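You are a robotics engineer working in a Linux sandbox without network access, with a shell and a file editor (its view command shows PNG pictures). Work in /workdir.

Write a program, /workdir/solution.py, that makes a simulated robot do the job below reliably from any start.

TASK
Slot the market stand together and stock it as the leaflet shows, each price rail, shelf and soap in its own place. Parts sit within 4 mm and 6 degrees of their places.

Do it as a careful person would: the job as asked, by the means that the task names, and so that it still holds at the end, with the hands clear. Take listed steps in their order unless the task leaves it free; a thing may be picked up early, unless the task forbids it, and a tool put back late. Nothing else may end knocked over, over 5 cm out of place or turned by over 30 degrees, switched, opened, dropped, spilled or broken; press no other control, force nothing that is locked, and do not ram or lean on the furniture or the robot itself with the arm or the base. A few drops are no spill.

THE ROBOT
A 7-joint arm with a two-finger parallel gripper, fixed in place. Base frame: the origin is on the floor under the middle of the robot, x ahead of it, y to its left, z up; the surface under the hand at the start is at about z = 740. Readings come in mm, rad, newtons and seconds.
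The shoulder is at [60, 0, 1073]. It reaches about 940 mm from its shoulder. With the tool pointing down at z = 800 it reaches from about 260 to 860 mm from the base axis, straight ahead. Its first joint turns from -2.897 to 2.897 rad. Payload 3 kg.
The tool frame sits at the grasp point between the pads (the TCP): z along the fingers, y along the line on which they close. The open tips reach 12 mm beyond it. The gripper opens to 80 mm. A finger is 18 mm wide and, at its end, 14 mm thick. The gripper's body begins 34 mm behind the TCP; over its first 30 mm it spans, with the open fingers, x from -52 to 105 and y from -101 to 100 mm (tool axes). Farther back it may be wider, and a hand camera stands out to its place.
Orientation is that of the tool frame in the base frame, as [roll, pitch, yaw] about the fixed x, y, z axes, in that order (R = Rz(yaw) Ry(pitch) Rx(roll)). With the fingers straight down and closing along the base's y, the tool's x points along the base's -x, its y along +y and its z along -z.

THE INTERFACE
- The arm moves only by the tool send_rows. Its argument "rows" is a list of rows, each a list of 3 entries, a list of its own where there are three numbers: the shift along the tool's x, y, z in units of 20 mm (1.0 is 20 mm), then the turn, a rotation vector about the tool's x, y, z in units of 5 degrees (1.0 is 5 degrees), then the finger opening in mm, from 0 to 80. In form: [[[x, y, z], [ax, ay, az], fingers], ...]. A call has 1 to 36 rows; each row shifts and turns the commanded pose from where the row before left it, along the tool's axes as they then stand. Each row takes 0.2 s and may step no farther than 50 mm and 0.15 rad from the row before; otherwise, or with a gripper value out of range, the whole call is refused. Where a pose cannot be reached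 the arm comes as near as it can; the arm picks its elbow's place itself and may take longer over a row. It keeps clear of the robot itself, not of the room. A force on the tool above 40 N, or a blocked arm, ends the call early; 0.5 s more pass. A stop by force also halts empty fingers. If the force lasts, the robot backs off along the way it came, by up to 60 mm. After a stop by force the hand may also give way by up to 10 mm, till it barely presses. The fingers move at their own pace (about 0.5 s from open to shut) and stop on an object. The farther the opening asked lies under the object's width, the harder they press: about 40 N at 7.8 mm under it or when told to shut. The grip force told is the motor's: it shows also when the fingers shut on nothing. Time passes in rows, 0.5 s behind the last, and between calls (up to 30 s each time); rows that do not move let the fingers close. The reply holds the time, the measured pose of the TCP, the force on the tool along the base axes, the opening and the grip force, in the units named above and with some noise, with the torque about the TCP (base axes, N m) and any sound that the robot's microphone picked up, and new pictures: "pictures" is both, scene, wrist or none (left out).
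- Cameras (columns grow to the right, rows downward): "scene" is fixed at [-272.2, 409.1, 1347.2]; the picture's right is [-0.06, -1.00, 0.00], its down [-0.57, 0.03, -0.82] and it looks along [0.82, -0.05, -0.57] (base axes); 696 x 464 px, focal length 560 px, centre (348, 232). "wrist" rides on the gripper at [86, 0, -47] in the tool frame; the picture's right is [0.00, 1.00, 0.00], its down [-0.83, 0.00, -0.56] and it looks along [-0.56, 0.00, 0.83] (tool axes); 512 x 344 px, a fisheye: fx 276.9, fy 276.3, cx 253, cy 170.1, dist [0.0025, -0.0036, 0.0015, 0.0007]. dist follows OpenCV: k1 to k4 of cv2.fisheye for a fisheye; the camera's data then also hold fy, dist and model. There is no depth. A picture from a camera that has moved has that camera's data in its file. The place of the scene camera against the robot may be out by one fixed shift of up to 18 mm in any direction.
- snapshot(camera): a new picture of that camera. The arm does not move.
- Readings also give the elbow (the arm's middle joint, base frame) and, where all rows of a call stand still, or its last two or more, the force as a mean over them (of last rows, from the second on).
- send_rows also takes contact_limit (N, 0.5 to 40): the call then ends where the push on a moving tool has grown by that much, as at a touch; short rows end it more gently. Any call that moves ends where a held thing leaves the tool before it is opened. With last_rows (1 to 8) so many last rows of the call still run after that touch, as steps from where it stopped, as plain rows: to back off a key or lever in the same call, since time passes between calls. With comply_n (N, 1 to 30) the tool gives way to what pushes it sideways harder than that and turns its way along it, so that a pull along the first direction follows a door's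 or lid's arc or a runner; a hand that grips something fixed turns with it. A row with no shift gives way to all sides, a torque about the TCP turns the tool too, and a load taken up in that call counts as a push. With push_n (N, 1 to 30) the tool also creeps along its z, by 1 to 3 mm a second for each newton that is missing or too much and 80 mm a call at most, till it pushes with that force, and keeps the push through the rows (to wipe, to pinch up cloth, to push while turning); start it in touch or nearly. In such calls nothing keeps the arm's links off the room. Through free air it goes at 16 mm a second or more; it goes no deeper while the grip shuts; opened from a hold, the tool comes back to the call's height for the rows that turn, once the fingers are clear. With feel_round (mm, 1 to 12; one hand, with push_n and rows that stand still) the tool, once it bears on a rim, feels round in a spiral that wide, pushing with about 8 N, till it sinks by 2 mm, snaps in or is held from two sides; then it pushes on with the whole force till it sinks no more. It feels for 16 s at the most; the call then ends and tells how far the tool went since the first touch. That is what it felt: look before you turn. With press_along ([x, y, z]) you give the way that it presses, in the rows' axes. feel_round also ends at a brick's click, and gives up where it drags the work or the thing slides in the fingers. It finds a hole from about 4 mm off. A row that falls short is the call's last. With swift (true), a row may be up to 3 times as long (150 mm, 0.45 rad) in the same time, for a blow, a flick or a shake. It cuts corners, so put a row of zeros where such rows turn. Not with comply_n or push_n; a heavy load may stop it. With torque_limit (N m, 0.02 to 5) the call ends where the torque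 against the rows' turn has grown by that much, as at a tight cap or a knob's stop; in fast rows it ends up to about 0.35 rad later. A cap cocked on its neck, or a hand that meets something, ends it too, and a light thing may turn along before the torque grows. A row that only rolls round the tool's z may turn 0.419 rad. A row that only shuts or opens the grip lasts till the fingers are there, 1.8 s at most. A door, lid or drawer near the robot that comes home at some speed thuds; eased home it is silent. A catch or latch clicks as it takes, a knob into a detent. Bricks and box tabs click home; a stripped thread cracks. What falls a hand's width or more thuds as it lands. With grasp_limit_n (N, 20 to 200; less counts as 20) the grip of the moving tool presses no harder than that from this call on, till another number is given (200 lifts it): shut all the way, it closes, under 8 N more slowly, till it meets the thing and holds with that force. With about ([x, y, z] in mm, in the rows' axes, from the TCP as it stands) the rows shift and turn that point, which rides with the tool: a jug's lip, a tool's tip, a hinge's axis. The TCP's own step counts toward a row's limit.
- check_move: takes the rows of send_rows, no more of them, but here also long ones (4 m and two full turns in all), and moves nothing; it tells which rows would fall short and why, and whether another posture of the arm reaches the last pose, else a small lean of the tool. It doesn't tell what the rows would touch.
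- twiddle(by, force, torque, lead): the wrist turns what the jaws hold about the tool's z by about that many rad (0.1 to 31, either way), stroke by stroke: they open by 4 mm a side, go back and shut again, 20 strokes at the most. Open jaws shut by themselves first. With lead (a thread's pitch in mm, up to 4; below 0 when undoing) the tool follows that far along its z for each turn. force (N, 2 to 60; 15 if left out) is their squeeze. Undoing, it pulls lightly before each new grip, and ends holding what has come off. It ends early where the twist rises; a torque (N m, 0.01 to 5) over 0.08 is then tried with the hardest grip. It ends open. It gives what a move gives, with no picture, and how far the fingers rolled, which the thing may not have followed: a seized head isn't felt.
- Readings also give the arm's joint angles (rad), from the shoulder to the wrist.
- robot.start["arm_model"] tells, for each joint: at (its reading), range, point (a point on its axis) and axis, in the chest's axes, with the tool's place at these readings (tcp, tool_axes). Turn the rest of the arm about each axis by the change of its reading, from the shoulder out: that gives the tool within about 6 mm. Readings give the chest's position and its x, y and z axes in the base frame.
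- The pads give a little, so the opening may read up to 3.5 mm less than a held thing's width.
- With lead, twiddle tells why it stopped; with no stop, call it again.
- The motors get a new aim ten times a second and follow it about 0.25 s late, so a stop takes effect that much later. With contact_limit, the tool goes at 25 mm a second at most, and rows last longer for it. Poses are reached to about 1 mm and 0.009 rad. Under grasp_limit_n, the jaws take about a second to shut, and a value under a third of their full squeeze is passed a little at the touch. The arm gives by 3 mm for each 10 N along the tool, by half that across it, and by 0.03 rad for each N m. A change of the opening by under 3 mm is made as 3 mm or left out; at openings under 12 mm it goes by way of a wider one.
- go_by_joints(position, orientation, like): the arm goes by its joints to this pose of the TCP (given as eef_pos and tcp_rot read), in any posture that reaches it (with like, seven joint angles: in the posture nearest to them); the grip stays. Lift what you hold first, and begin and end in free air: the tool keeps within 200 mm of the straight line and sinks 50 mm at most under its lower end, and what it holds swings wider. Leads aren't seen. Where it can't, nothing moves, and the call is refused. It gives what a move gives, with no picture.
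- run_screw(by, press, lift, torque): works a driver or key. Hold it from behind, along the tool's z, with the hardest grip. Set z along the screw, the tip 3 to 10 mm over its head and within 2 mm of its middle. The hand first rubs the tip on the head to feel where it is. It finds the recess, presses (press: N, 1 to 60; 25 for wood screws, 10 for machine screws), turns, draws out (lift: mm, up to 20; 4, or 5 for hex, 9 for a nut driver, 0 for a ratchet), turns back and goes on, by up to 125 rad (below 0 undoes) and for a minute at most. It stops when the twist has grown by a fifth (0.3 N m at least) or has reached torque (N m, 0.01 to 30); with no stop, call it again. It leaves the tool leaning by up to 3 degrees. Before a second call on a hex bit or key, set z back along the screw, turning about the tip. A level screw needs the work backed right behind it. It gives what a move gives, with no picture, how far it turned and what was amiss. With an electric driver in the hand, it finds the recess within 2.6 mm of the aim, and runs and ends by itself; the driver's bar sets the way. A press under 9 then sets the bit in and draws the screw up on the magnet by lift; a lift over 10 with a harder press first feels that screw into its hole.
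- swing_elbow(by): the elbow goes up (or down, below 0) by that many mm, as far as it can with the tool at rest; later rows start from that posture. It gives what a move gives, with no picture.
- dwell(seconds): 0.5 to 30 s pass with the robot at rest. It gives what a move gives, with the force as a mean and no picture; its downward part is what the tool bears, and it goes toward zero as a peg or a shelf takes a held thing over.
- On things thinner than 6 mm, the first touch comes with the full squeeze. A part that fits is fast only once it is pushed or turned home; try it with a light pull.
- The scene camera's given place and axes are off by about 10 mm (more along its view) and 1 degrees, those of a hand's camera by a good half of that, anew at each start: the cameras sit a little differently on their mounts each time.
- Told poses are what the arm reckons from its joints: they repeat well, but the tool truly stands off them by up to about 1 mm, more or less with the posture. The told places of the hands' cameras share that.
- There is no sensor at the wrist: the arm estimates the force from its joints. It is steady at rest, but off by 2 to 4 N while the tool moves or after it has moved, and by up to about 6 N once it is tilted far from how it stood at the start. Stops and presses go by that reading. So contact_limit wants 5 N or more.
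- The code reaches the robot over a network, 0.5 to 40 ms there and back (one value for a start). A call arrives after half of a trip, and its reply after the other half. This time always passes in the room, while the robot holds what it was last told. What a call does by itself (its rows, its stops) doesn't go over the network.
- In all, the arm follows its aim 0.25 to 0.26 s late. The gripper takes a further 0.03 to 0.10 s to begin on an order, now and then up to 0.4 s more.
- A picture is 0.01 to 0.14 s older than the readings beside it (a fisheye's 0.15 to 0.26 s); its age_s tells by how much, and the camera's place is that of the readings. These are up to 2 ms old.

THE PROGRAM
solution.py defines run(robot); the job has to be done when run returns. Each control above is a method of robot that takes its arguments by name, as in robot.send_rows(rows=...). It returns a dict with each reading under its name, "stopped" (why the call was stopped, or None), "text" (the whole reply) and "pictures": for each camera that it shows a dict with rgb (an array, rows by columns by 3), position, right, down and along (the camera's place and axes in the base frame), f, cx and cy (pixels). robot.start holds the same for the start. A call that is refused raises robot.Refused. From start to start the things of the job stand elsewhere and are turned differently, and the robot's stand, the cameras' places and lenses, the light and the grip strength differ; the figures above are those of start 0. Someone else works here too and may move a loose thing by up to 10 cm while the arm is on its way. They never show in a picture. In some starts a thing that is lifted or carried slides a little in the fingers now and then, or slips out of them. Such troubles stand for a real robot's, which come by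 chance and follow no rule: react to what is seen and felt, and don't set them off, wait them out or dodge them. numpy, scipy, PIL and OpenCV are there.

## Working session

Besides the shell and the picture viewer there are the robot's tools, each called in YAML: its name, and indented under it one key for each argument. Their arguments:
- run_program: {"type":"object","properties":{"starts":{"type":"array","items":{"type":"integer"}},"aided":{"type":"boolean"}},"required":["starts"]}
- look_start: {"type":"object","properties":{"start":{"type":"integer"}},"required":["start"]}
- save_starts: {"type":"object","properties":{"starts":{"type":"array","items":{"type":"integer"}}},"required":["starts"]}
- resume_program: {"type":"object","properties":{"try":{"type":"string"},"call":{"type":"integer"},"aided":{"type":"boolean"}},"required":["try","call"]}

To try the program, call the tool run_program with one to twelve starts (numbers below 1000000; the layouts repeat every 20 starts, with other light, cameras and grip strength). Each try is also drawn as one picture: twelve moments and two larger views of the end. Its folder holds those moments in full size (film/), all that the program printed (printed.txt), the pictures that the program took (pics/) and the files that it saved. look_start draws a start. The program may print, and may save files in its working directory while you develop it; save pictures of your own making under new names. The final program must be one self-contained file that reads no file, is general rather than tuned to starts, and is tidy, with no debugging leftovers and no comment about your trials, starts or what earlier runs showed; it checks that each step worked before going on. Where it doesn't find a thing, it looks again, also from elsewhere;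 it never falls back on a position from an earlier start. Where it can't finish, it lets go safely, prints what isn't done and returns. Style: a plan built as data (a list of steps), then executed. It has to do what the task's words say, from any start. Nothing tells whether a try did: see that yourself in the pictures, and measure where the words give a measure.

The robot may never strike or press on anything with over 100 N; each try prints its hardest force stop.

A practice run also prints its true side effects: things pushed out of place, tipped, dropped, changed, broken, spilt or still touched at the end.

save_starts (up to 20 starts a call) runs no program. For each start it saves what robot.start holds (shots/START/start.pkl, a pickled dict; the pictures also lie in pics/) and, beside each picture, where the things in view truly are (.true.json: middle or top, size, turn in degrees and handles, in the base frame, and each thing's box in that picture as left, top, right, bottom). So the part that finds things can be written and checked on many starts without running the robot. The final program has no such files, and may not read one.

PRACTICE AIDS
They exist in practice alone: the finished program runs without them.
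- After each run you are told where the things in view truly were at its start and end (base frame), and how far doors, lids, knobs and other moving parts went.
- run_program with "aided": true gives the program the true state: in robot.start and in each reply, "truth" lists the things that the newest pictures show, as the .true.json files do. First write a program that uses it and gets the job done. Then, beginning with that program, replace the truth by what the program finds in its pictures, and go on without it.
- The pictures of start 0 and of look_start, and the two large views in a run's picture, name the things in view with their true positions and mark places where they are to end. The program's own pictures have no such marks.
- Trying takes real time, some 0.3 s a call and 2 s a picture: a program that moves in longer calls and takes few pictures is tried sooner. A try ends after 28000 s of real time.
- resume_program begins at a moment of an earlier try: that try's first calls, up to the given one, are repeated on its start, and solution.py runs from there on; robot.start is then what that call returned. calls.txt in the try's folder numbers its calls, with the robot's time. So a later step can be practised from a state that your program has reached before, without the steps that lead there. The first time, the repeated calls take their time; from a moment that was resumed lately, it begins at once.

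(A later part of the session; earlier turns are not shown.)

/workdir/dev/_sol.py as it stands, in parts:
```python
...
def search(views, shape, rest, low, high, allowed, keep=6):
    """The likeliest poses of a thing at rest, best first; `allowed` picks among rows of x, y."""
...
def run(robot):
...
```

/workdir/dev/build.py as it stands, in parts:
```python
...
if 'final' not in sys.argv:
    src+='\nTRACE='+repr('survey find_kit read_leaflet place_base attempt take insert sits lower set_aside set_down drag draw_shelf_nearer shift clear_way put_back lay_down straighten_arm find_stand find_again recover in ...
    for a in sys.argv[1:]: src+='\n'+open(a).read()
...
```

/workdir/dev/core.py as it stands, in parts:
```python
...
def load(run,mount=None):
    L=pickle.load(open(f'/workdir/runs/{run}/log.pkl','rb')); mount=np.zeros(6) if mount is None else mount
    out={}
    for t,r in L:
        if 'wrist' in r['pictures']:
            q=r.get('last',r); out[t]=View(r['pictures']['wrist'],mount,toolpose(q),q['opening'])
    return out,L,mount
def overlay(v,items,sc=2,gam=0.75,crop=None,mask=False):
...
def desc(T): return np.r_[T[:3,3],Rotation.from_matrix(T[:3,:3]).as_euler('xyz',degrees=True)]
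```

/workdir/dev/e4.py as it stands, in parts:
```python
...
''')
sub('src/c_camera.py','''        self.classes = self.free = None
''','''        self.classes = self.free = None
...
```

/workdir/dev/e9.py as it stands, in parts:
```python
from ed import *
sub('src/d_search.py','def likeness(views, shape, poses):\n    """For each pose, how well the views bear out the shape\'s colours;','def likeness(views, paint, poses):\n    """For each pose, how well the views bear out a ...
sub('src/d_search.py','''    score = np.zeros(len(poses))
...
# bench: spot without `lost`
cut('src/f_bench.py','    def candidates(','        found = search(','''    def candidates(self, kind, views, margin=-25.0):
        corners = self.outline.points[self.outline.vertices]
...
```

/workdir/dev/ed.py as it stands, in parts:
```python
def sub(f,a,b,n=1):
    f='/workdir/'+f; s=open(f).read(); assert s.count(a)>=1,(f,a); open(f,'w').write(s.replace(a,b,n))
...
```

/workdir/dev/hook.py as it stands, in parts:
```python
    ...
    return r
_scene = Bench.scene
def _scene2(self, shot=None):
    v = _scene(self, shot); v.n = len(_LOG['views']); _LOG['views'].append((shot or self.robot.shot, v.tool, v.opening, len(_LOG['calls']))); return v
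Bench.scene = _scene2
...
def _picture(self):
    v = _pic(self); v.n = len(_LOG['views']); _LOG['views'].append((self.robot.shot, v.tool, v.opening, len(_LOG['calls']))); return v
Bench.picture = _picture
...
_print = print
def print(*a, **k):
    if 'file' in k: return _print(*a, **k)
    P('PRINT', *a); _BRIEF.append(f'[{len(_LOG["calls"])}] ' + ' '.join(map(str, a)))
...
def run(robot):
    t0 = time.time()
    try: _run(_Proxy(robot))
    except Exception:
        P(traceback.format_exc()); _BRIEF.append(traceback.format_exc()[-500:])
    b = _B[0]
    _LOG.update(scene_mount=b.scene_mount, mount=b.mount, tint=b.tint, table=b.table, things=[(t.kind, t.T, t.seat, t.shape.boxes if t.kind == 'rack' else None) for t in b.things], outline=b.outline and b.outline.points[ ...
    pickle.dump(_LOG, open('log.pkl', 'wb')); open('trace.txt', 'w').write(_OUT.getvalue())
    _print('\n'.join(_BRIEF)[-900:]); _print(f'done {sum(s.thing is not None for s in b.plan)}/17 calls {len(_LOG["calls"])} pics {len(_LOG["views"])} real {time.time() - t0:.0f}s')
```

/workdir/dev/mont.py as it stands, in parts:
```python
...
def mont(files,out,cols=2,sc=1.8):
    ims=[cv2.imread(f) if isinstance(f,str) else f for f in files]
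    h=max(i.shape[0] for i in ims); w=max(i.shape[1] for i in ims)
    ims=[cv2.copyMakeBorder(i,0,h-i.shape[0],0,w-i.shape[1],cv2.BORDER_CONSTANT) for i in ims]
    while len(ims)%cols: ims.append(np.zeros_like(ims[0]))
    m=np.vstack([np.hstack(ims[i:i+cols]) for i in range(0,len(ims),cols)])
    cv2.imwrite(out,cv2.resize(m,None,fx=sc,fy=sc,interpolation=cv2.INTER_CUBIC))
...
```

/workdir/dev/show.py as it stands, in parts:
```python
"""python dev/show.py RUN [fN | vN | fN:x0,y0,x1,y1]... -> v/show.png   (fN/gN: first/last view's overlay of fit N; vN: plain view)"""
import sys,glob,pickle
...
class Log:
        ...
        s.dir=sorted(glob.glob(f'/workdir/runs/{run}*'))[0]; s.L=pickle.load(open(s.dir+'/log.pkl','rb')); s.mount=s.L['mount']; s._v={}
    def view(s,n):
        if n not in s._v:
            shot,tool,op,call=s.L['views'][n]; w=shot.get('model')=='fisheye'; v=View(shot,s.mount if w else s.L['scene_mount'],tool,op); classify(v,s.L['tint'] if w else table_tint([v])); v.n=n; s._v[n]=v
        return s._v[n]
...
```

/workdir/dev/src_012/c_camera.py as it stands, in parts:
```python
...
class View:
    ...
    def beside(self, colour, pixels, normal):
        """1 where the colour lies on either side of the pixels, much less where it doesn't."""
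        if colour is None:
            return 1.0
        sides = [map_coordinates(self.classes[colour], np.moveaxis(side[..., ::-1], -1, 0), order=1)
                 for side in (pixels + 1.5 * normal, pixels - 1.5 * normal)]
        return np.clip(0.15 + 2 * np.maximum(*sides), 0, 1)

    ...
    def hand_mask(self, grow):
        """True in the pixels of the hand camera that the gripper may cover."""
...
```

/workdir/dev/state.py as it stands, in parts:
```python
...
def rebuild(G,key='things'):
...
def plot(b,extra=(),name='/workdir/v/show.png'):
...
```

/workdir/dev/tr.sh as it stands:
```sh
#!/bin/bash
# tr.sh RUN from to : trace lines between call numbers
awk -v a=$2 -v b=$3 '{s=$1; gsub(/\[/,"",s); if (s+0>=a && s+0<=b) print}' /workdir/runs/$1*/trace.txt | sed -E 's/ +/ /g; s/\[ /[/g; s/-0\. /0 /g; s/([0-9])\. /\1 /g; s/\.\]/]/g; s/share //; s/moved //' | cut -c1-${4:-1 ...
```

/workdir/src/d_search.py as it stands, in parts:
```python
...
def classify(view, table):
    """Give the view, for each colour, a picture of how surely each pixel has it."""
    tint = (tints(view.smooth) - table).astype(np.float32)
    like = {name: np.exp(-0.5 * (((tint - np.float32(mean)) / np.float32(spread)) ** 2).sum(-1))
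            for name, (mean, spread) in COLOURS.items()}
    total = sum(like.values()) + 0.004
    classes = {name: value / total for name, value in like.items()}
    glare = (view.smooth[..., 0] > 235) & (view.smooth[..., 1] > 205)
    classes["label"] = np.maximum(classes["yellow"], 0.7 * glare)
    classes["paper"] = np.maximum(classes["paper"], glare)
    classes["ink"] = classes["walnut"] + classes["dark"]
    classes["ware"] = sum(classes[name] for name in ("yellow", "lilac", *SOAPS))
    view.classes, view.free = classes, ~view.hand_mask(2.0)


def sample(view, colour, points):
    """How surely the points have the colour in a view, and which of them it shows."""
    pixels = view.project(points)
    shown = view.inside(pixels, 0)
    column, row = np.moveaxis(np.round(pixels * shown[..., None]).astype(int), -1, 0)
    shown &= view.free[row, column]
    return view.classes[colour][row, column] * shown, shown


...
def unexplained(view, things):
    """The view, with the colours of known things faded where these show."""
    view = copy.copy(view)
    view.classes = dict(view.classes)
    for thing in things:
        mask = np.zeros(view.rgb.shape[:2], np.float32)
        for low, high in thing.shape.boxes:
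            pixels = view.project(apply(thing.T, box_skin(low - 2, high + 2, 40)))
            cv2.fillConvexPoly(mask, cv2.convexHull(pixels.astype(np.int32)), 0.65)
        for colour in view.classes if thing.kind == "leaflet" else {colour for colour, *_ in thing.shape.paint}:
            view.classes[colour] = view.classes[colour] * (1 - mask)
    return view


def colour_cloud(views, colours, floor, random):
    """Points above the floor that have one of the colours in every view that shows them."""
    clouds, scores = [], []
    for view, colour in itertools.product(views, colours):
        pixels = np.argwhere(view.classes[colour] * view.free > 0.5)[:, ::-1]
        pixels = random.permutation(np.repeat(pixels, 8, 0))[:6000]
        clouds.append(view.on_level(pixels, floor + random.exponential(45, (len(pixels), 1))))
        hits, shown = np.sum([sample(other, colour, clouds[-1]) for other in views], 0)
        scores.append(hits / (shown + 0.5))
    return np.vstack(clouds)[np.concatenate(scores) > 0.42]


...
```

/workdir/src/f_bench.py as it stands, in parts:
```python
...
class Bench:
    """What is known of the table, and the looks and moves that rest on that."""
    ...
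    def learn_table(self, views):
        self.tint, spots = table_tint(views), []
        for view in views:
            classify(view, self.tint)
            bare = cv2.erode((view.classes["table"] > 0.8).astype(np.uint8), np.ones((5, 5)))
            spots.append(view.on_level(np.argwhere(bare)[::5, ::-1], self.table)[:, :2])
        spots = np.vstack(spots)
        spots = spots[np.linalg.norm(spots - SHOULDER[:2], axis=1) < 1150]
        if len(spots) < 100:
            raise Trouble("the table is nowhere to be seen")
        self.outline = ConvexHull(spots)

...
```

```bash
cd /workdir/runs; tail -n 22 014_start42/calls.txt | tr '\n' ';'; echo; tail -n 22 014_start43/calls.txt | tr '\n' ';'; ls 014_start42/pics | tail -n 8; ls -la --time-style=full-iso 014_start4[123] | cut -c20-120; free -m; sed -n 1,30p 014_start41/trace.txt | cut -c1-150
```

```text
34 84.9 s send_rows;35 84.9 s snapshot;36 86.0 s send_rows;37 88.2 s send_rows;38 89.1 s send_rows;39 90.0 s send_rows;40 90.9 s send_rows;41 91.8 s send_rows;42 92.7 s send_rows;43 93.8 s send_rows;44 95.5 s send_rows;45 101.3 s send_rows;46 102.2 s send_rows;47 102.2 s snapshot;48 102.3 s snapshot;49 114.8 s send_rows;50 115.7 s send_rows;51 115.7 s snapshot;52 118.7 s send_rows;53 119.6 s send_rows;54 119.6 s snapshot;55 125.2 s send_rows;
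34 82.9 s send_rows;35 82.9 s snapshot;36 84.0 s send_rows;37 86.2 s send_rows;38 87.1 s send_rows;39 88.0 s send_rows;40 88.9 s send_rows;41 89.8 s send_rows;42 90.7 s send_rows;43 91.8 s send_rows;44 93.8 s send_rows;45 100.2 s send_rows;46 101.1 s send_rows;47 101.1 s snapshot;48 101.2 s snapshot;49 106.6 s send_rows;50 107.5 s send_rows;51 107.5 s snapshot;52 110.5 s send_rows;53 111.4 s send_rows;54 111.4 s snapshot;55 117.8 s send_rows;059_wrist.json
059_wrist.png
060_scene.json
060_scene.png
064_wrist.json
064_wrist.png
067_wrist.json
067_wrist.png


 agent      4096 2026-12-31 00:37:40.453174448 +0000 .
 agent      4096 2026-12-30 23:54:33.809065348 +0000 ..
 agent     18845 1970-01-01 00:00:00.000000000 +0000 calls.txt
 agent      4096 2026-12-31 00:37:40.345174444 +0000 film
 agent   1665622 1970-01-01 00:00:00.000000000 +0000 film.png
 agent 131528354 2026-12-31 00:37:13.053173293 +0000 log.pkl
 agent     12288 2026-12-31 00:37:08.157173086 +0000 pics
 agent       117 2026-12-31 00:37:13.058984577 +0000 printed.txt
 agent    107219 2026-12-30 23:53:42.790442118 +0000 solution.py
 agent     29657 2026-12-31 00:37:13.058984577 +0000 trace.txt



 agent    4096 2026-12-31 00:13:19.489112827 +0000 .
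 agent    4096 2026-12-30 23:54:33.809065348 +0000 ..
 agent    1084 1970-01-01 00:00:00.000000000 +0000 calls.txt
 agent    4096 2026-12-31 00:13:19.449112825 +0000 film
 agent 1635209 1970-01-01 00:00:00.000000000 +0000 film.png
 agent    4096 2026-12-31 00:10:31.879549895 +0000 pics
 agent       0 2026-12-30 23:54:20.713064796 +0000 printed.txt
 agent  107219 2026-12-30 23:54:20.350323353 +0000 solution.py



 agent    4096 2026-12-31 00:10:32.721105793 +0000 .
 agent    4096 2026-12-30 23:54:33.809065348 +0000 ..
 agent    1082 1970-01-01 00:00:00.000000000 +0000 calls.txt
 agent    4096 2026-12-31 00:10:32.517105785 +0000 film
 agent 1692485 1970-01-01 00:00:00.000000000 +0000 film.png
 agent    4096 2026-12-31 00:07:53.891293123 +0000 pics
 agent       0 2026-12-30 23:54:29.681065174 +0000 printed.txt
 agent  107219 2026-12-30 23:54:29.297065158 +0000 solution.py
               total        used        free      shared  buff/cache   available
Mem:            3987         385        3470          13         362        3602
Swap:              0           0           0
[0 0s] survey
[24 36s]  grip (0,) -> 0.0 30.6 F [0.9, -1.6, -0.4]
[26 44s]  feel TOUCH end-goal [-0.3  0.5 39. ] F [-0.6, 0.0, 0.4]
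[27 45s]  find_kit [v1,v2,v3,v4,v5,v6,v7]
[38 90s]  fit#0 stand  [v0] share 0.93 n 2733 moved [ -0.3 -15.6  16.6   0.1   0.1  -0.3]
[38 90s]  -> survey [v1,v2,v3,v4,v5,v6,v7]
[38 90s] read_leaflet [v1,v2,v3,v4,v5,v6,v7]
[38 90s]  -> read_leaflet [[tin,soap,candle],[green,pink,blue]]
[38 90s] find_again candle
[47 106s]  fit#1 candle  [v11,v12,v13] share 0.92 n 223 moved [ 0.1  0.  -0.2  0.   0.  -1.7]
[47 106s]  fit#2 candle  [v11,v12,v13] share 0.92 n 223 moved [-0.1 -0.1 -0.2 -0.  -0.  -1.8]
[47 106s]  fit#3 candle  [v11,v12,v13] share 0.93 n 225 moved [-0.  -0.  -0.  -0.1 -0.  -1.8]
[56 119s]  fit#4 candle  [v14,v15,v16] share 0.94 n 299 moved [-0.  -0.   0.  -0.1  0.1  2.7]
[56 119s]  fit#5 candle  [v14,v15,v16] share 0.95 n 301 moved [-0.  -0.   0.1  0.1 -0.1  2.6]
[56 119s]  fit#6 candle  [v14,v15,v16] share 0.54 n 172 moved [ 0.4 -6.4 -9.4  3.1  6.4 -8.7]
[56 119s] attempt panel
[56 119s]  missing []
[56 119s]  place_base
[56 119s]  set_aside candle
[56 119s]   shift candle 4 grips []
[56 119s]    -> shift False
[56 119s]   shift candle 116 grips []
[56 119s]    -> shift False
[56 119s]   -> set_aside False
[56 119s]  take panel 5.7 grip[  0.  39. 128.   0. -28.  90.] [752.3 257.3 746.2   0.    0.  -39. ]->[ 613.9  506.4  747.1   -0.     0.  -125.7]
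[56 119s]   straighten_arm
[61 131s]   fit#7 panel  [v17] share 0.91 n 225 moved [ 0.4  0.2  0.2 -0.  -0.   0.1]
[64 133s]   fit#8 panel  [v17,v18] share 0.91 n 411 moved [-0.1  0.1  0.  -0.  -0.  -0.1]
[66 137s]   feel free end-goal [ 0.6 -0.4  0.5] F [0.2, -1.9, 0.3]
[72 143s]   grip (0, 200) -> 6.0 39.2 F [1.1, 0.0, 1.0]
```

```bash
cd /workdir/dev; cat > e10.py <<'EOF'
from ed import *
sub('src/d_search.py','a picture of how surely each pixel has it.','a picture of how surely each pixel has it, from 0 to 255.')
sub('src/d_search.py','''    view.classes, view.free = classes, ~view.hand_mask(2.0)''','''    view.classes = {name: (255 * np.minimum(value, 1) + 0.5).astype(np.uint8) for name, value in classes.items()}
    view.free = ~view.hand_mask(2.0)''')
sub('src/d_search.py','return view.classes[colour][row, column] * shown, shown','return view.classes[colour][row, column] * shown / 255, shown')
sub('src/d_search.py','view.classes[colour] = view.classes[colour] * (1 - mask)','view.classes[colour] = (view.classes[colour] * (1 - mask)).astype(np.uint8)')
sub('src/d_search.py','view.classes[colour] * view.free > 0.5','view.classes[colour] * view.free > 127')
sub('src/c_camera.py','np.moveaxis(side[..., ::-1], -1, 0), order=1)','np.moveaxis(side[..., ::-1], -1, 0), float, order=1)')
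sub('src/c_camera.py','0.15 + 2 * np.maximum(*sides)','0.15 + np.maximum(*sides) / 127')
sub('src/f_bench.py','view.classes["table"] > 0.8','view.classes["table"] > 204')
# dev: stream pictures to disk
sub('dev/hook.py',"_scene = Bench.scene\n","""_SHOTS = open('shots.pkl', 'wb')
def _keep(shot):
    at = _SHOTS.tell(); pickle.dump(dict(shot), _SHOTS); _SHOTS.flush(); return {'at': at, 'model': shot.get('model')}
_scene = Bench.scene
""")
sub('dev/hook.py',"(shot or self.robot.shot, v.tool","(_keep(shot or self.robot.shot), v.tool")
sub('dev/hook.py',"append((self.robot.shot, v.tool","append((_keep(self.robot.shot), v.tool")
sub('dev/hook.py',"real {time.time() - t0:.0f}s'","real {time.time() - t0:.0f}s cpu {time.process_time():.0f}s mem {__import__(\"resource\").getrusage(0).ru_maxrss >> 10}'")
sub('dev/hook.py',"_print('\\n'.join(_BRIEF)[-900:])","_print('\\n'.join(_BRIEF[:6] + _BRIEF[6:][-1:])[:700])")
sub('dev/show.py',"w=shot.get('model')=='fisheye';","shot=s.shot(shot); w=shot.get('model')=='fisheye';")
sub('dev/show.py',"    def view(s,n):","""    def shot(s,shot):
        if 'at' not in shot: return shot
        with open(s.dir+'/shots.pkl','rb') as f: f.seek(shot['at']); return pickle.load(f)
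    def view(s,n):""")
EOF
python e10.py; df -h /workdir | tail -n 1; ./tr.sh 014_start40 30 135 170 | grep -v "^\[[0-9]* [0-9]*s\] *->" | head -70
```

```text
/dev/vda        252G  6.8G   75G   9% /
[38 88s] fit#1 candle [v8,v9,v10] 0.92 n 292 [-0.1 0 -0.2 -0.1 -0.2 0.3]
[38 88s] fit#2 candle [v8,v9,v10] 0.93 n 294 [0 0 0 -0.1 -0.1 -2.5]
[38 88s] fit#3 candle [v8,v9,v10] 0.93 n 295 [0 0 -0.1 0.1 0.1 1.7]
[47 104s] fit#4 candle [v11,v12,v13] 0.97 n 308 [0 0 0 0.1 0 -3.6]
[47 104s] fit#5 candle [v11,v12,v13] 0.96 n 307 [0 0 -0.1 0.1 0.1 1.5]
[47 104s] fit#6 candle [v11,v12,v13] 0.56 n 181 [-0.2 -0.1 -0.1 0.1 2.8 1.3]
[47 104s] attempt panel
[47 104s] missing []
[47 104s] place_base
[47 104s] set_aside candle
[47 104s] shift candle 4 grips []
[47 104s] shift candle 116 grips []
[47 104s] take candle 14.4 grip[0 0 32 0 30 180] [801.4 438.9 740.4 0 -0.1 24.3]->[210 495 740.6 0 0 -60 ]
[47 104s] straighten_arm
[52 115s] fit#7 candle [v14] 0.59 n 33 [-1.2 0.1 0 0 0 0 ]
[52 115s] find_again candle
[64 137s] fit#8 candle [v15,v16,v17] 0.95 n 300 [0 0 0 0 -0.1 -8 ]
[64 137s] fit#9 candle [v15,v16,v17] 0.95 n 300 [0 -0.1 0 -0.1 0.2 3.3]
[64 137s] fit#10 candle [v15,v16,v17] 0.95 n 299 [0 0 -0.1 0 0 -2.2]
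[73 191s] fit#11 candle [v18,v19,v20] 0.96 n 306 [0 0 0 0 0 -0.5]
[73 191s] fit#12 candle [v18,v19,v20] 0.95 n 304 [0 0 0 0 0 -0.3]
[73 191s] fit#13 candle [v18,v19,v20] 0.56 n 180 [0.1 -0.1 -0.1 0.1 -1.5 0.6]
[73 191s] PRINT panel: the candle isn't where it was
[73 191s] recover
[74 196s] attempt panel
[74 196s] missing []
[74 196s] place_base
[74 196s] set_aside candle
[74 196s] shift candle 4 grips []
[74 196s] shift candle 116 grips []
[74 196s] take candle 14.5 grip[0 0 32 0 30 180] [801.5 438.8 740.4 0 0 13.3]->[210 495 740.6 0 0 -60 ]
[74 196s] straighten_arm
[79 211s] fit#14 candle [v21] 0.62 n 35 [0.1 -0.4 -0.1 0 0 1.4]
[79 211s] find_again candle
[91 235s] fit#15 candle [v22,v23,v24] 0.93 n 297 [0 0 0 0 0 -0.3]
[91 235s] fit#16 candle [v22,v23,v24] 0.93 n 296 [0 0 0 0 0 -0.4]
[91 235s] fit#17 candle [v22,v23,v24] 0.92 n 293 [0 0 0 0 0 -0.7]
[100 256s] fit#18 candle [v25,v26,v27] 0.93 n 299 [0 0 0 0 0 0.4]
[100 256s] fit#19 candle [v25,v26,v27] 0.93 n 297 [0 0.1 0 0.1 0 0.8]
[100 256s] fit#20 candle [v25,v26,v27] 0.59 n 189 [1.7 0.3 0.7 0.3 -3.5 51.2]
[100 256s] PRINT panel: the candle isn't where it was
[100 256s] recover
[101 263s] attempt panel
[101 263s] missing []
[101 263s] place_base
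[101 263s] set_aside candle
[101 263s] shift candle 4 grips []
[101 263s] shift candle 116 grips []
[101 263s] take panel 5.5 grip[0 39 128 0 -28 90] [782 270 745.5 -0.2 0.5 -60.5]->[537.5 460.4 745.9 0 0 -45 ]
[101 263s] straighten_arm
[106 276s] fit#21 panel [v28] 0.91 n 219 [-0.3 -0.2 0 -0.1 0 0.2]
[109 279s] fit#22 panel [v28,v29] 0.91 n 404 [0.4 0 -0.1 -0.1 0 -0.1]
[111 283s] feel free end-goal [0.2 -0.1 0.1] F [2.1, -0.4, -2.2]
[117 290s] grip (0, 200) -> 6.0 39.9 F [1.4, 1.1, -0.1]
[118 293s] insert panel [-96 0 5 0 0 0]
[122 298s] fit#23 panel HELD [v30,v31] 0.85 n 282 [0.1 -0.5 -0.6 -0.1 -0.1 0 ]
[122 298s] fit#24 stand [v30] 1.00 n 121 [0.2 -0.2 0 0 0 0.1]
[126 302s] fit#25 panel HELD [v32,v33] 0.90 n 292 [0.1 0 -0.1 0 0 0 ]
[126 302s] fit#26 stand [v32] 1.00 n 112 [0.1 -0.1 0.1 0 0 0 ]
[126 302s] fit#27 stand [v32] 1.00 n 112 [0 0 0.1 0 0 0 ]
[126 302s] lower [537.8 460.2 745.7 0 0 -45 ] 15.0
[131 312s] feel TOUCH end-goal [0.2 0.6 4.8] F [1.1, 0.4, -1.0]
```

```bash
cd /workdir/dev; grep -n '!!' ../runs/014_start*/trace.txt | cut -c1-330; ./tr.sh 014_start40 505 548 150 | head -30; python show.py 014_start40 f7 v14 s=1 c=2; python - <<'EOF'
from state import *
G=Log('014_start40'); b=rebuild(G); plot(b,name='/workdir/v/a.png')
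a=cv2.imread('/workdir/v/a.png')[100:700,100:800]; s=cv2.imread('/workdir/v/show.png')
cv2.imwrite('/workdir/v/show.png',np.vstack([s,cv2.copyMakeBorder(a,0,0,0,s.shape[1]-700,0)]))
EOF
```

```text
../runs/014_start33/trace.txt:78:[160 253s]   !! stopped in row 6: the held thing left the tool; the commanded pose is now the measured one | stopped in row 6: the held thing left the tool; the commanded pose is now the measured one
../runs/014_start38/trace.txt:259:[550 926s]   !! stopped in row 6: the held thing left the tool; the commanded pose is now the measured one | stopped in row 6: the held thing left the tool; the commanded pose is now the measured one
../runs/014_start40/trace.txt:230:[364 707s]    !! stopped in row 3: the force on the tool passed its limit at 47 N (the readings are from after the stop); the commanded pose is now the measured one | stops so far: 1, the hardest at 47 N stopped in row 3: the force on the tool passed its limit at 47 N (the readings are from afte
../runs/014_start44/trace.txt:156:[323 464s]   !! stopped in row 4: the held thing left the tool; the commanded pose is now the measured one | stopped in row 4: the held thing left the tool; the commanded pose is now the measured one
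../runs/014_start44/trace.txt:173:[370 531s]   !! stopped in row 6: the held thing left the tool; the commanded pose is now the measured one | stopped in row 6: the held thing left the tool; the commanded pose is now the measured one
../runs/014_start45/trace.txt:20:[45 93s]   !! None | heard: thud
../runs/014_start45/trace.txt:97:[175 445s]   !! stopped in row 3: the force on the tool passed its limit at 40 N (the readings are from after the stop); the commanded pose is now the measured one | stops so far: 1, the hardest at 40 N stopped in row 3: the force on the tool passed its limit at 40 N (the readings are from after 
../runs/014_start46/trace.txt:136:[283 482s]   !! stopped in row 6: the held thing left the tool; the commanded pose is now the measured one | stopped in row 6: the held thing left the tool; the commanded pose is now the measured one
../runs/014_start46/trace.txt:232:[487 859s]   !! None | heard: thud
../runs/014_start46/trace.txt:233:[488 859s]   !! None | heard: thud
../runs/014_start49/trace.txt:137:[281 435s]   !! None | heard: thud
../runs/014_start52/trace.txt:278:[583 941s]   !! None | heard: thud
../runs/014_start52/trace.txt:317:[666 1092s]   !! None | heard: thud
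../runs/014_start52/trace.txt:355:[748 1222s]   !! None | heard: thud
[507 935s] fit#99 stand [v98] 0.93 n 1350 [0.2 0.5 0.9 -0.1 0 0 ]
[507 935s] sits sign [v98]
[507 935s] -> sits True
[507 935s] attempt candle
[507 935s] take candle 4.9 grip[0 0 38 0 -22 90] [546.4 191.9 740.4 0 0 16.4]->[610.9 450.6 881 0 0 -45.8]
[507 935s] straighten_arm
[512 943s] fit#100 candle [v99] 0.92 n 98 [-1.5 -0.7 0.3 0 -0.1 -1.2]
[515 947s] fit#101 candle [v99,v100] 0.85 n 180 [-0.1 -0.1 0.2 0.1 0 -1.4]
[517 952s] feel free end-goal [0.4 0.7 0.2] F [0.1, -0.4, -1.8]
[523 959s] grip (0, 25) -> 39.2 21.9 F [0.2, 0.1, -3.0]
[524 961s] insert candle [-42 39 140.4 0 0 0 ]
[528 967s] fit#102 candle HELD [v101,v102] 0.93 n 92 [0.2 0 -0.3 0 -1.7 0 ]
[528 967s] fit#103 stand [v101] 0.88 n 859 [0.1 -0.1 0.6 0.2 0 0 ]
[532 971s] fit#104 candle HELD [v103,v104] 0.95 n 94 [0 0.1 -0.3 0 0.1 0 ]
[532 971s] fit#105 stand [v103] 0.87 n 703 [-0.5 -0.5 0.6 0.2 -0.1 -0.1]
[532 971s] fit#106 stand [v103] 0.93 n 259 [0 -0.5 0.7 0.1 0 0.2]
[532 971s] lower [610.6 450.4 881.7 0.1 0 -45.7] 4.0
[537 979s] feel free end-goal [-0.2 0 4.6] F [-0.2, -1.8, 2.2]
[537 979s] -> lower True
[547 992s] fit#107 stand [v105] 0.90 n 1485 [0.2 -0.1 1.2 -0.1 0 0.1]
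[547 992s] sits candle [v105]
[547 992s] -> sits True
[547 992s] attempt candle
[547 992s] shift candle 4 grips
[547 992s] -> shift False
[547 992s] clear_way candle [669.3 390.2 881 0 0 -45.9] 4 grips
[547 992s] -> clear_way False
[547 992s] shift candle 116 grips
[547 992s] -> shift False
[547 992s] clear_way candle [669.3 390.2 881 0 0 -45.9] 116 grips
```

View /workdir/v/show.png

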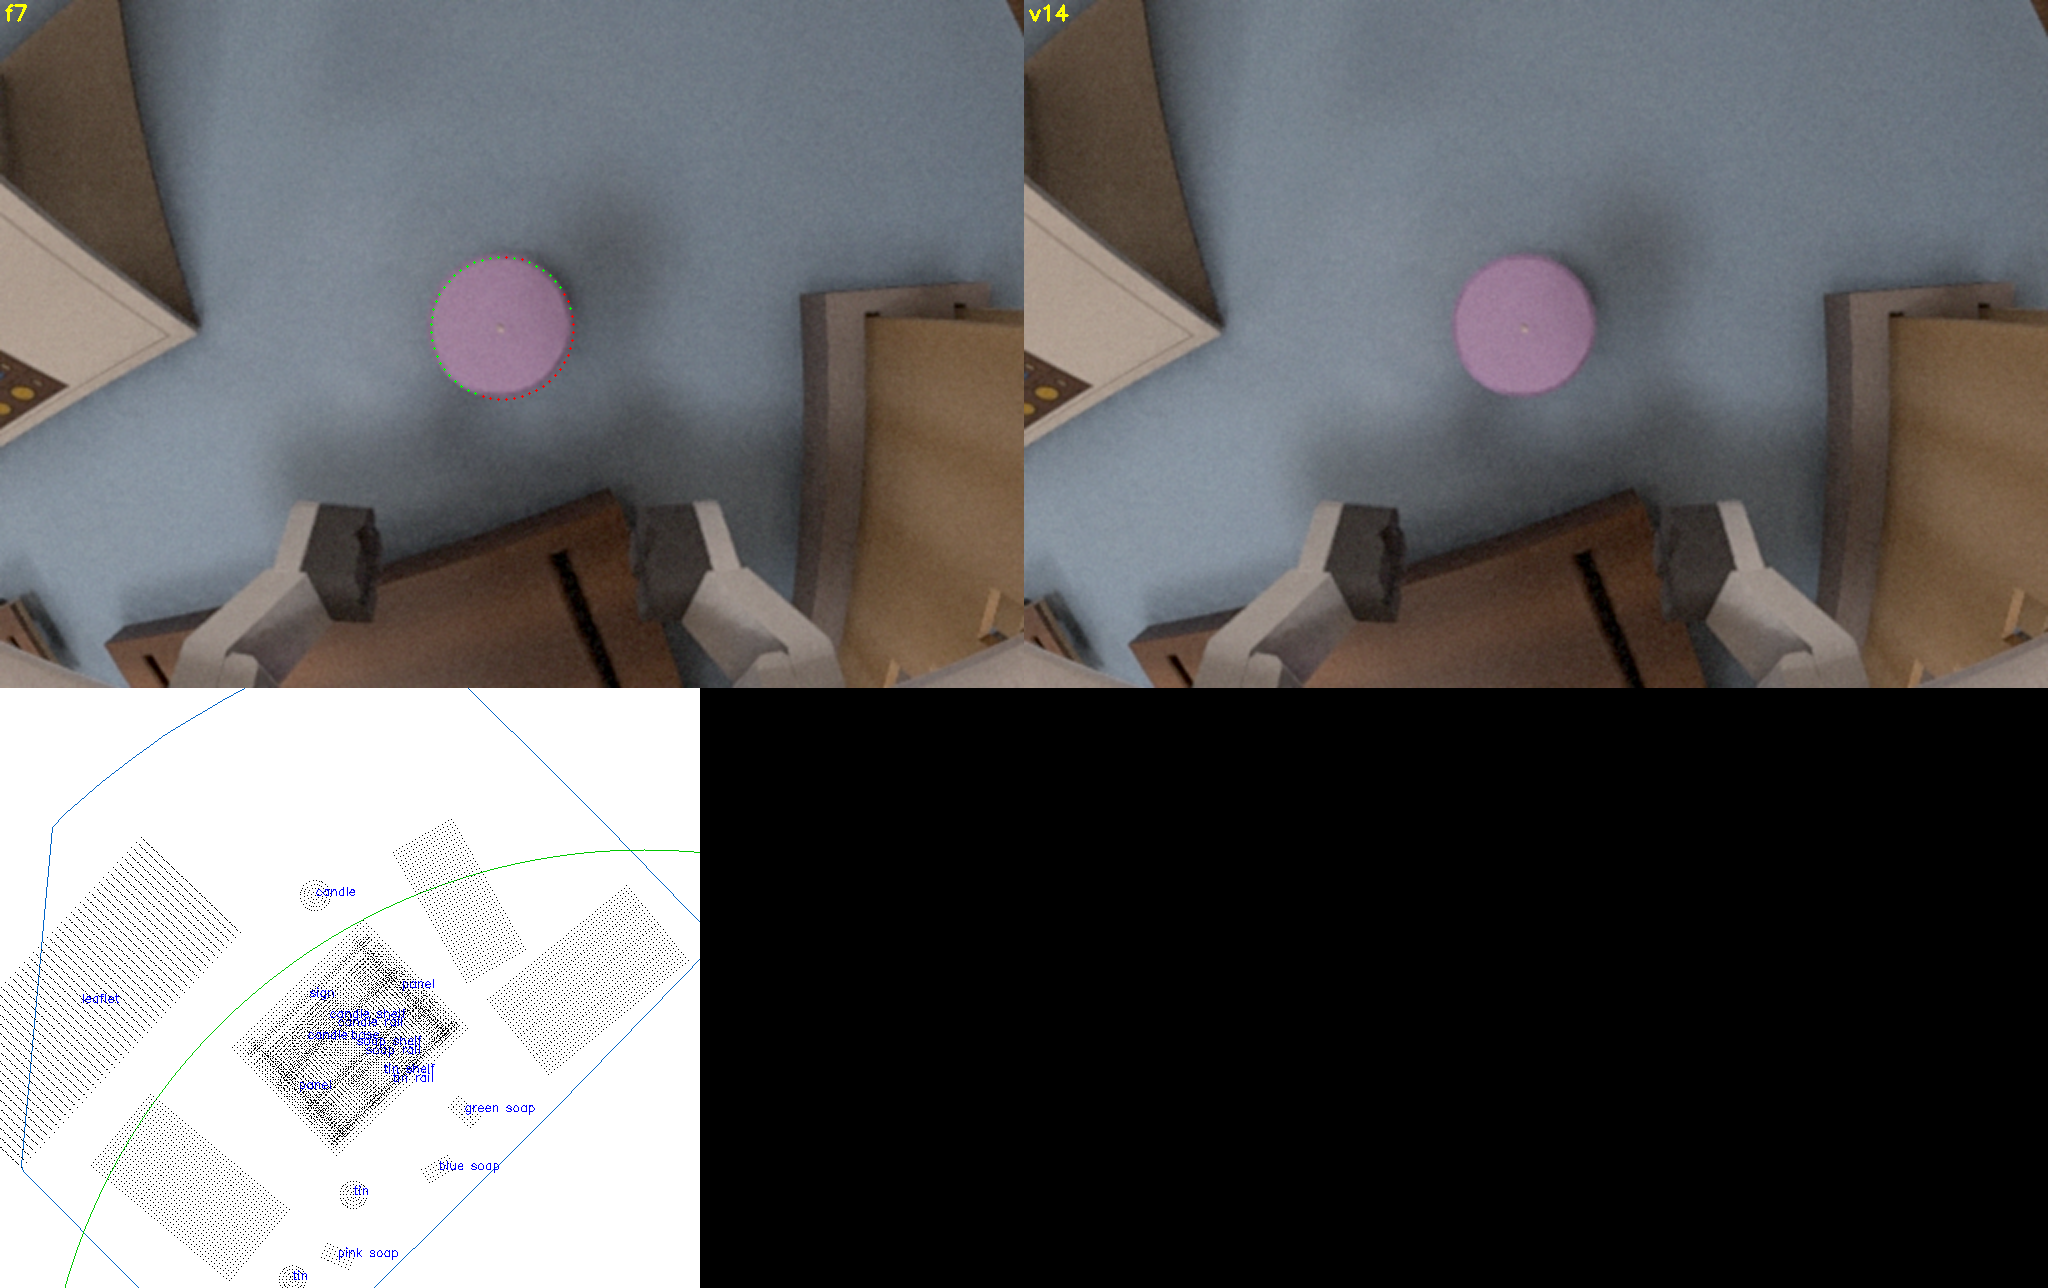

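```bash
cd /workdir/dev; ./tr.sh 014_start40 340 385 170 | head -30; python - <<'EOF'
from show import *
G=Log('014_start40'); print([desc(T) for k,T,*_ in G.L['things'] if k=='candle'])
for i in range(358,367):
    n,k,r=G.L['calls'][i-1]
    if n=='send_rows': print(i,len(k['rows']),{a:b for a,b in k.items() if a not in('rows','pictures')},np.round(k['rows'][0][0],2),k['rows'][0][2],r['eef_pos'],r['force'],r['opening'])
EOF
```

```text
[343 677s] fit#65 tin shelf [v69] 0.95 n 285 [0.1 -0.2 0 0 0 -0.1]
[346 680s] fit#66 tin shelf [v69,v70] 0.96 n 535 [0 -0.1 0.1 -0.1 0 0 ]
[348 686s] feel free end-goal [0.2 0.3 0 ] F [0.2, -0.1, -1.6]
[354 694s] grip (0, 200) -> 6.0 39.7 F [1.1, -0.7, -0.5]
[355 696s] insert tin shelf [0 -65 56 0 0 0]
[359 703s] fit#67 tin shelf HELD [v71,v72] 0.71 n 185 [1.5 0.2 -2.2 -0.4 1.8 -0.2]
[359 703s] fit#68 stand [v71] 0.92 n 240 [-0.1 0.1 0.2 -0.2 0.1 0.1]
[363 707s] fit#69 tin shelf HELD [v73,v74] 0.60 n 132 [-0.6 0 -2.5 1.2 9.6 0.3]
[363 707s] fit#70 stand [v73] 0.95 n 206 [1.4 0.7 0.7 -0.1 0.1 -0.7]
[363 707s] fit#71 stand [v73] 1.00 n 17 [0.1 0.1 0 0 0 0 ]
[363 707s] lower [563.1 346.1 796.6 0 0 -45.8] 8.0
[364 707s] !! stopped in row 3: the force on the tool passed its limit at 47 N (the readings are from after the stop); the commanded pose is now the measured one | stops 
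[365 713s] feel TOUCH end-goal [1.1 0.4 28.6] F [-2.2, -1.3, 2.6]
[366 717s] ROUND [0.2 -2 -17.9] rot 2.2 4s it sank and bears again, or is held from two sides; 
[367 719s] -> lower False
[371 721s] fit#72 tin shelf HELD [v75,v76] 0.67 n 163 [1.2 0.4 3.9 -0.8 -0.6 0.4]
[371 721s] fit#73 stand [v75] 0.91 n 102 [0.4 2.1 0.6 0 0 -0.1]
[371 721s] fit#74 stand [v75] 1.00 n 17 [-0.1 0 0.1 0 0 0 ]
[371 721s] lower [564.7 347.4 796.6 0 0 -45.8] 8.0
[376 729s] feel TOUCH end-goal [0.1 -0.1 12.6] F [-0.2, -2.4, 0.1]
[377 732s] ROUND [0.6 -2.1 -6.5] rot 0.5 3s it sank and bears again, or is held from two sides; 
[377 732s] -> lower True
[array([610.85, 450.49, 881.  ,   0.  ,   0.  , -45.87]), array([801.74, 439.4 , 740.57,   0.  ,  -0.01,  22.68])]
360 3 {} [-0.03 -0.04  1.07] 0.0 [547.1, 333.0, 833.6] [-2.7, 0.4, 8.9] 5.0
361 2 {} [0. 0. 0.] 0.0 [547.1, 333.0, 833.6] [-3.7, -0.4, 9.7] 5.0
364 3 {} [0.03 0.01 0.35] 0.0 [548.8, 333.1, 834.2] [-2.0, -0.5, 2.1] 5.0
365 20 {'contact_limit': 8.0} [0.01 0.   0.07] 0.0 [548.6, 332.9, 834.2] [-2.2, -1.3, 2.6] 5.0
366 3 {'push_n': 12, 'feel_round': 4, 'press_along': [0.16523866705526563, 0.017349923106078677, 0.9861009903037379]} [0. 0. 0.] 0.0 [548.8, 330.9, 816.3] [2.0, 0.4, -1.1] 5.0
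```

```bash
cd /workdir/dev; ./tr.sh 014_start44 115 425 150 | grep -v "fit#.*stand\|straighten\|feel free\|lower\|sits" | head -90
```

```text
[118 195s] grip (0, 200) -> 6.0 38.9 F [0.7, -2.8, 0.6]
[119 197s] insert panel [96 0 5 0 0 0]
[123 201s] fit#15 panel HELD [v23,v24] 0.89 n 270 [0.1 0.4 -0.4 0 -0.4 0.1]
[127 204s] fit#17 panel HELD [v25,v26] 0.92 n 272 [0 0 0.1 0.1 0 0 ]
[132 210s] feel TOUCH end-goal [-0.1 1.1 14.9] F [1.0, -1.5, -0.7]
[133 214s] ROUND [2.9 1.6 -7.5] rot 2.8 4s it sank and bears again, or is held from two sides; 
[143 224s] attempt tin rail
[143 224s] shift tin rail 2 grips
[143 224s] -> shift False
[143 224s] clear_way tin rail [403.8 333.5 762.3 0 0 -45.5] 2 grips
[143 224s] set_aside sign [hand,hand,hand,hand,arm,arm,arm,arm]
[143 224s] shift sign 6 grips [hand,hand,hand,hand,arm,arm,arm,arm]
[143 224s] take sign 3.6 grip[-37 0 71 0 0 0] [612 149.1 744.5 0 0 133.4]->[715.8 343.1 760.3 0 0 55.7]
[148 234s] fit#21 sign [v28] 1.00 n 164 [0 0.2 0.4 0 -0.1 -0.1]
[151 237s] fit#22 sign [v28,v29] 1.00 n 301 [0.1 0 0.2 0 0 0 ]
[159 245s] grip (0, 200) -> 6.0 39.2 F [-2.1, -1.5, 0.1]
[160 247s] set_down [715.8 343.1 760.3 0 0 55.7]
[160 247s] INJECT ('sign', 0.3) 5 21
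[162 251s] PRINT tin rail: it has slipped out of the fingers
[162 251s] recover
[165 254s] find_again sign
[176 270s] fit#23 sign [v30,v31,v32] 0.91 n 491 [-0.1 3.2 2.1 10.6 -0.1 0 ]
[176 270s] fit#24 sign [v30,v31,v32] 0.96 n 445 [0.4 -10.5 15.9 37.5 -0.4 -1.5]
[176 270s] fit#25 sign [v30,v31,v32] 0.56 n 404 [-1.2 0.8 -3 0.7 3.1 0.5]
[185 286s] fit#26 sign [v33,v34,v35] 0.93 n 456 [0 0 0 -0.1 0 0 ]
[185 286s] fit#27 sign [v33,v34,v35] 0.51 n 316 [0.1 0 -0.1 0.7 0.8 0.8]
[185 286s] attempt tin rail
[185 286s] take tin rail 6.4 grip[37 0 29 0 0 180] [563.7 104 744.4 0 0 -46.6]->[403.8 333.5 762.3 0 0 -45.5]
[190 299s] fit#28 tin rail [v36] 0.87 n 164 [-0.1 0.2 0 0 0 -0.2]
[193 301s] fit#29 tin rail [v36,v37] 0.85 n 301 [-0.1 -0.5 0.2 0 0 0 ]
[201 310s] grip (0, 200) -> 5.2 38.8 F [-0.3, -2.3, 0.6]
[202 312s] insert tin rail [0 -81 22 0 0 0]
[206 317s] fit#30 tin rail HELD [v38,v39] 0.69 n 122 [0.1 0 -0.1 0 -0.1 0 ]
[210 320s] fit#32 tin rail HELD [v40,v41] 0.68 n 119 [-0.2 0 0.1 0 0.1 0 ]
[215 330s] feel TOUCH end-goal [-0.3 0.1 4.4] F [-0.7, -1.3, 0.4]
[225 341s] attempt soap rail
[225 341s] take soap rail 4.0 grip[-37 0 29 0 0 0] [587.9 126.5 744.4 0 0 133.4]->[441.4 370.4 802.3 0 0 134.4]
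[230 348s] fit#36 soap rail [v43] 0.87 n 164 [0.1 -0.8 0 0 0 -0.2]
[233 350s] fit#37 soap rail [v43,v44] 0.86 n 304 [0 1.2 0.2 -0.1 0 0 ]
[241 359s] grip (0, 200) -> 5.2 39.3 F [-1.1, 0.2, -1.2]
[242 361s] insert soap rail [0 -29 62 0 0 180]
[246 366s] fit#38 soap rail HELD [v45,v46] 0.70 n 134 [0.1 0.1 -0.1 0.1 0.3 0 ]
[250 369s] fit#40 soap rail HELD [v47,v48] 0.73 n 131 [-0.2 0.1 -0.5 0.1 0 0.1]
[255 379s] feel TOUCH end-goal [0.4 -0.1 4 ] F [-1.3, -0.8, 0.6]
[265 392s] attempt candle rail
[265 392s] take candle rail 4.0 grip[-37 0 29 0 0 0] [540.2 81.2 743.6 0 0 133.4]->[478.7 406.9 842.3 0 0 134.4]
[270 399s] fit#44 candle rail [v50] 0.82 n 164 [1.9 0.5 0 0 0 -0.3]
[273 401s] fit#45 candle rail [v50,v51] 0.79 n 291 [-0.1 0 0.1 0 0 0 ]
[281 410s] grip (0, 200) -> 5.5 39.1 F [-1.7, -1.2, 0.3]
[282 412s] insert candle rail [0 23 102 0 0 180]
[286 418s] fit#46 candle rail HELD [v52,v53] 0.71 n 152 [1.6 0.4 -1.6 0.1 0 0.2]
[290 421s] fit#48 candle rail HELD [v54,v55] 0.70 n 138 [0 0 -0.8 0.1 0 0 ]
[295 431s] feel TOUCH end-goal [-0.2 -0.3 5.4] F [-1.2, -0.5, -0.3]
[305 443s] attempt tin shelf
[305 443s] take tin shelf 8.7 grip[0 -21 18 0 0 180] [274.1 592.4 754.6 0 0 -45 ]->[416.2 345.4 796.3 0 0 -45.5]
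[310 451s] fit#52 tin shelf [v57] 0.98 n 288 [-0.5 -0.4 0.3 0 0 -0.1]
[313 453s] fit#53 tin shelf [v57,v58] 0.98 n 533 [-0.1 -0.1 0.1 0 0 0 ]
[321 462s] grip (0, 200) -> 5.9 39.5 F [-0.6, -0.1, -1.4]
[322 464s] insert tin shelf [0 -65 56 0 0 0]
[323 464s] !! stopped in row 4: the held thing left the tool; the commanded pose is now the measured one | stopped in row 4: the held thing left the t
[323 466s] PRINT tin shelf: it has slipped out of the fingers
[323 466s] recover
[326 469s] find_again tin shelf
[337 484s] fit#54 tin shelf [v59,v60,v61] 0.91 n 985 [0 0 -0.1 0.4 0 0 ]
[337 484s] fit#55 tin shelf [v59,v60,v61] 0.91 n 985 [0 -0.5 0.4 3.8 0 0 ]
[337 484s] fit#56 tin shelf [v59,v60,v61] 0.92 n 848 [0 0 0 0 0 -0]
[346 501s] fit#57 tin shelf [v62,v63,v64] 0.91 n 983 [0 0 0 0 0 0]
[346 501s] fit#58 tin shelf [v62,v63,v64] 0.73 n 512 [0 0 0 0 0 -0]
[346 501s] attempt tin shelf
[346 501s] take tin shelf 8.4 grip[0 -21 18 0 0 180] [258.4 561.9 759.3 -10.2 0.1 -44.6]->[416.2 345.4 796.3 0 0 -45.5]
[357 517s] fit#59 tin shelf [v65,v66,v67] 0.93 n 960 [0.1 -0.1 0.2 -0.2 0.1 0 ]
[360 520s] fit#60 tin shelf [v65,v66,v67,v68] 0.93 n 1205 [0.1 0 0.1 0 0 0 ]
[368 529s] grip (0, 200) -> 6.0 39.4 F [-0.7, 0.1, -1.2]
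[369 531s] insert tin shelf [0 -65 56 0 0 0]
[370 531s] !! stopped in row 6: the held thing left the tool; the commanded pose is now the measured one | stopped in row 6: the held thing left the t
[370 533s] PRINT tin shelf: it has slipped out of the fingers
[370 533s] recover
[373 536s] find_again tin shelf
[384 551s] fit#61 tin shelf [v69,v70,v71] 0.47 n 15 [-4.5 -1.6 1.2 -3.9 4 -0.2]
[384 551s] fit#62 tin shelf [v69,v70,v71] 0.58 n 32 [8 6.8 8.4 -0.6 0 -0.3]
[384 551s] fit#63 tin shelf [v69,v70,v71] 0.44 n 64 [4.1 7.6 -3.6 -5.1 -2.3 -1.7]
[393 568s] fit#64 tin shelf [v72,v73,v74] 0.21 n 165 [1 -6.2 1.3 0.7 3.5 5.1]
[393 568s] fit#65 tin shelf [v72,v73,v74] 0.22 n 244 [-1.6 1.2 -1.9 -0.6 1.1 1.6]
[411 600s] fit#66 tin shelf [v75,v76,v77,v78,v79,v80] 0.45 n 103 [3.9 -14.6 7.4 3.7 -7.2 -1.1]
[411 600s] fit#67 tin shelf [v75,v76,v77,v78,v79,v80] 0.43 n 112 [-1 2.2 5.6 4.1 1 0.6]
[411 600s] fit#68 tin shelf [v75,v76,v77,v78,v79,v80] 0.52 n 134 [2.2 -1.3 27.8 5.7 -1.3 -0.4]
[420 622s] fit#69 tin shelf [v81,v82,v83] 0.32 n 198 [-0.1 0.3 -0.1 -0.3 -1.1 -0.3]
[420 622s] fit#70 tin shelf [v81,v82,v83] 0.23 n 252 [0 0 0 -0.1 -0.2 0 ]
[420 622s] PRINT tin shelf: the tin shelf is nowhere to be seen
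[420 622s] recover
```

```bash
cd /workdir/dev; cat > t43.py <<'EOF'
import glob,re,sys
for d in sorted(glob.glob('/workdir/runs/01[1-9]_*')+glob.glob('/workdir/runs/02*')):
    if len(sys.argv)>1 and sys.argv[1] not in d: continue
    try: lines=open(d+'/trace.txt').read().splitlines()
    except: continue
    ev=[]; n=0; kind=None; tg=0
    for l in lines:
        t=re.match(r'\[(\d+) (\d+)s\]',l)
        if not t: continue
        m=re.search(r'\] +take ([a-z ]+?) (grip|\d)',l)
        if m: kind=m.group(1)
        if 'grip (0, ' in l: n+=1; tg=int(t.group(2))
        if 'held thing left' in l: ev.append(f'DROP#{n} {kind} +{int(t.group(2))-tg}s c{t.group(1)}')
        m=re.search(r'fit#(\d+) ([a-z ]+) HELD.*share (\S+).*moved \[(.*)\]',l)
        if m:
            v=[float(x) for x in m.group(4).split()]
            if max(abs(v[0]),abs(v[2]))>4.5 or abs(v[4])>4: ev.append(f'slide#{n} {kind} +{int(t.group(2))-tg}s f{m.group(1)} {m.group(3)} x{v[0]} z{v[2]} p{v[4]}')
    if ev: print(d[-11:],n,'|'.join(ev[:5]))
EOF
python t43.py
```

```text
011_start23 8 DROP#8 soap shelf +2s c328
011_start28 10 DROP#6 soap rail +0s c268|slide#7 soap rail +7s f56 0.93 x-1.6 z4.8 p0.0|DROP#10 soap shelf +2s c419
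012_start29 18 slide#1 panel +9s f3 0.85 x4.1 z11.8 p0.5
012_start33 7 DROP#7 tin shelf +2s c285
012_start34 19 slide#2 panel +5s f11 0.92 x7.9 z15.6 p0.2|DROP#6 candle rail +2s c250|slide#7 candle rail +8s f85 0.78 x7.6 z-11.1 p2.2
012_start37 19 slide#12 candle +14s f89 0.91 x1.0 z0.1 p-4.8|slide#19 tin +7s f160 0.76 x-10.3 z6.9 p-2.8
014_start33 19 DROP#4 tin rail +0s c160|slide#5 tin rail +8s f30 0.82 x1.1 z12.9 p2.4|slide#13 candle +10s f94 0.89 x-3.1 z2.7 p4.4
014_start38 20 DROP#13 candle +0s c550
014_start39 18 slide#11 candle +13s f84 0.96 x-2.6 z2.4 p4.5|slide#12 candle +8s f90 0.95 x2.9 z-2.1 p-5.4|slide#12 candle +14s f92 1.00 x-2.4 z2.5 p4.8
014_start40 11 slide#7 tin shelf +13s f69 0.60 x-0.6 z-2.5 p9.6
014_start41 19 slide#1 panel +9s f9 0.91 x10.3 z16.7 p-3.8
014_start44 9 DROP#8 tin shelf +2s c323|DROP#9 tin shelf +2s c370
014_start46 14 DROP#7 tin shelf +0s c283|slide#8 tin shelf +20s f56 0.87 x-1.4 z-0.5 p5.0
```

```bash
cd /workdir/dev; python - <<'EOF'
from show import *
ims=[]
def near(run,ns):
    G=Log(run)
    for n in ns:
        im=overlay(G.view(n),[],sc=1); cv2.putText(im,f'{run[-2:]} v{n}',(5,20),0,0.6,(0,255,255),2); ims.append(im)
def after(run,call,k):
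    G=Log(run); return [i for i,v in enumerate(G.L['views']) if v[3]>call and v[0].get('model')=='fisheye'][:k]
near('014_start44',[69,70,71]); near('014_start49',after('014_start49',281,3)); near('014_start52',after('014_start52',748,3)); near('014_start45',after('014_start45',45,3))
mont(ims,'/workdir/v/show.png',3,1)
EOF
```

```text
(no output)
```

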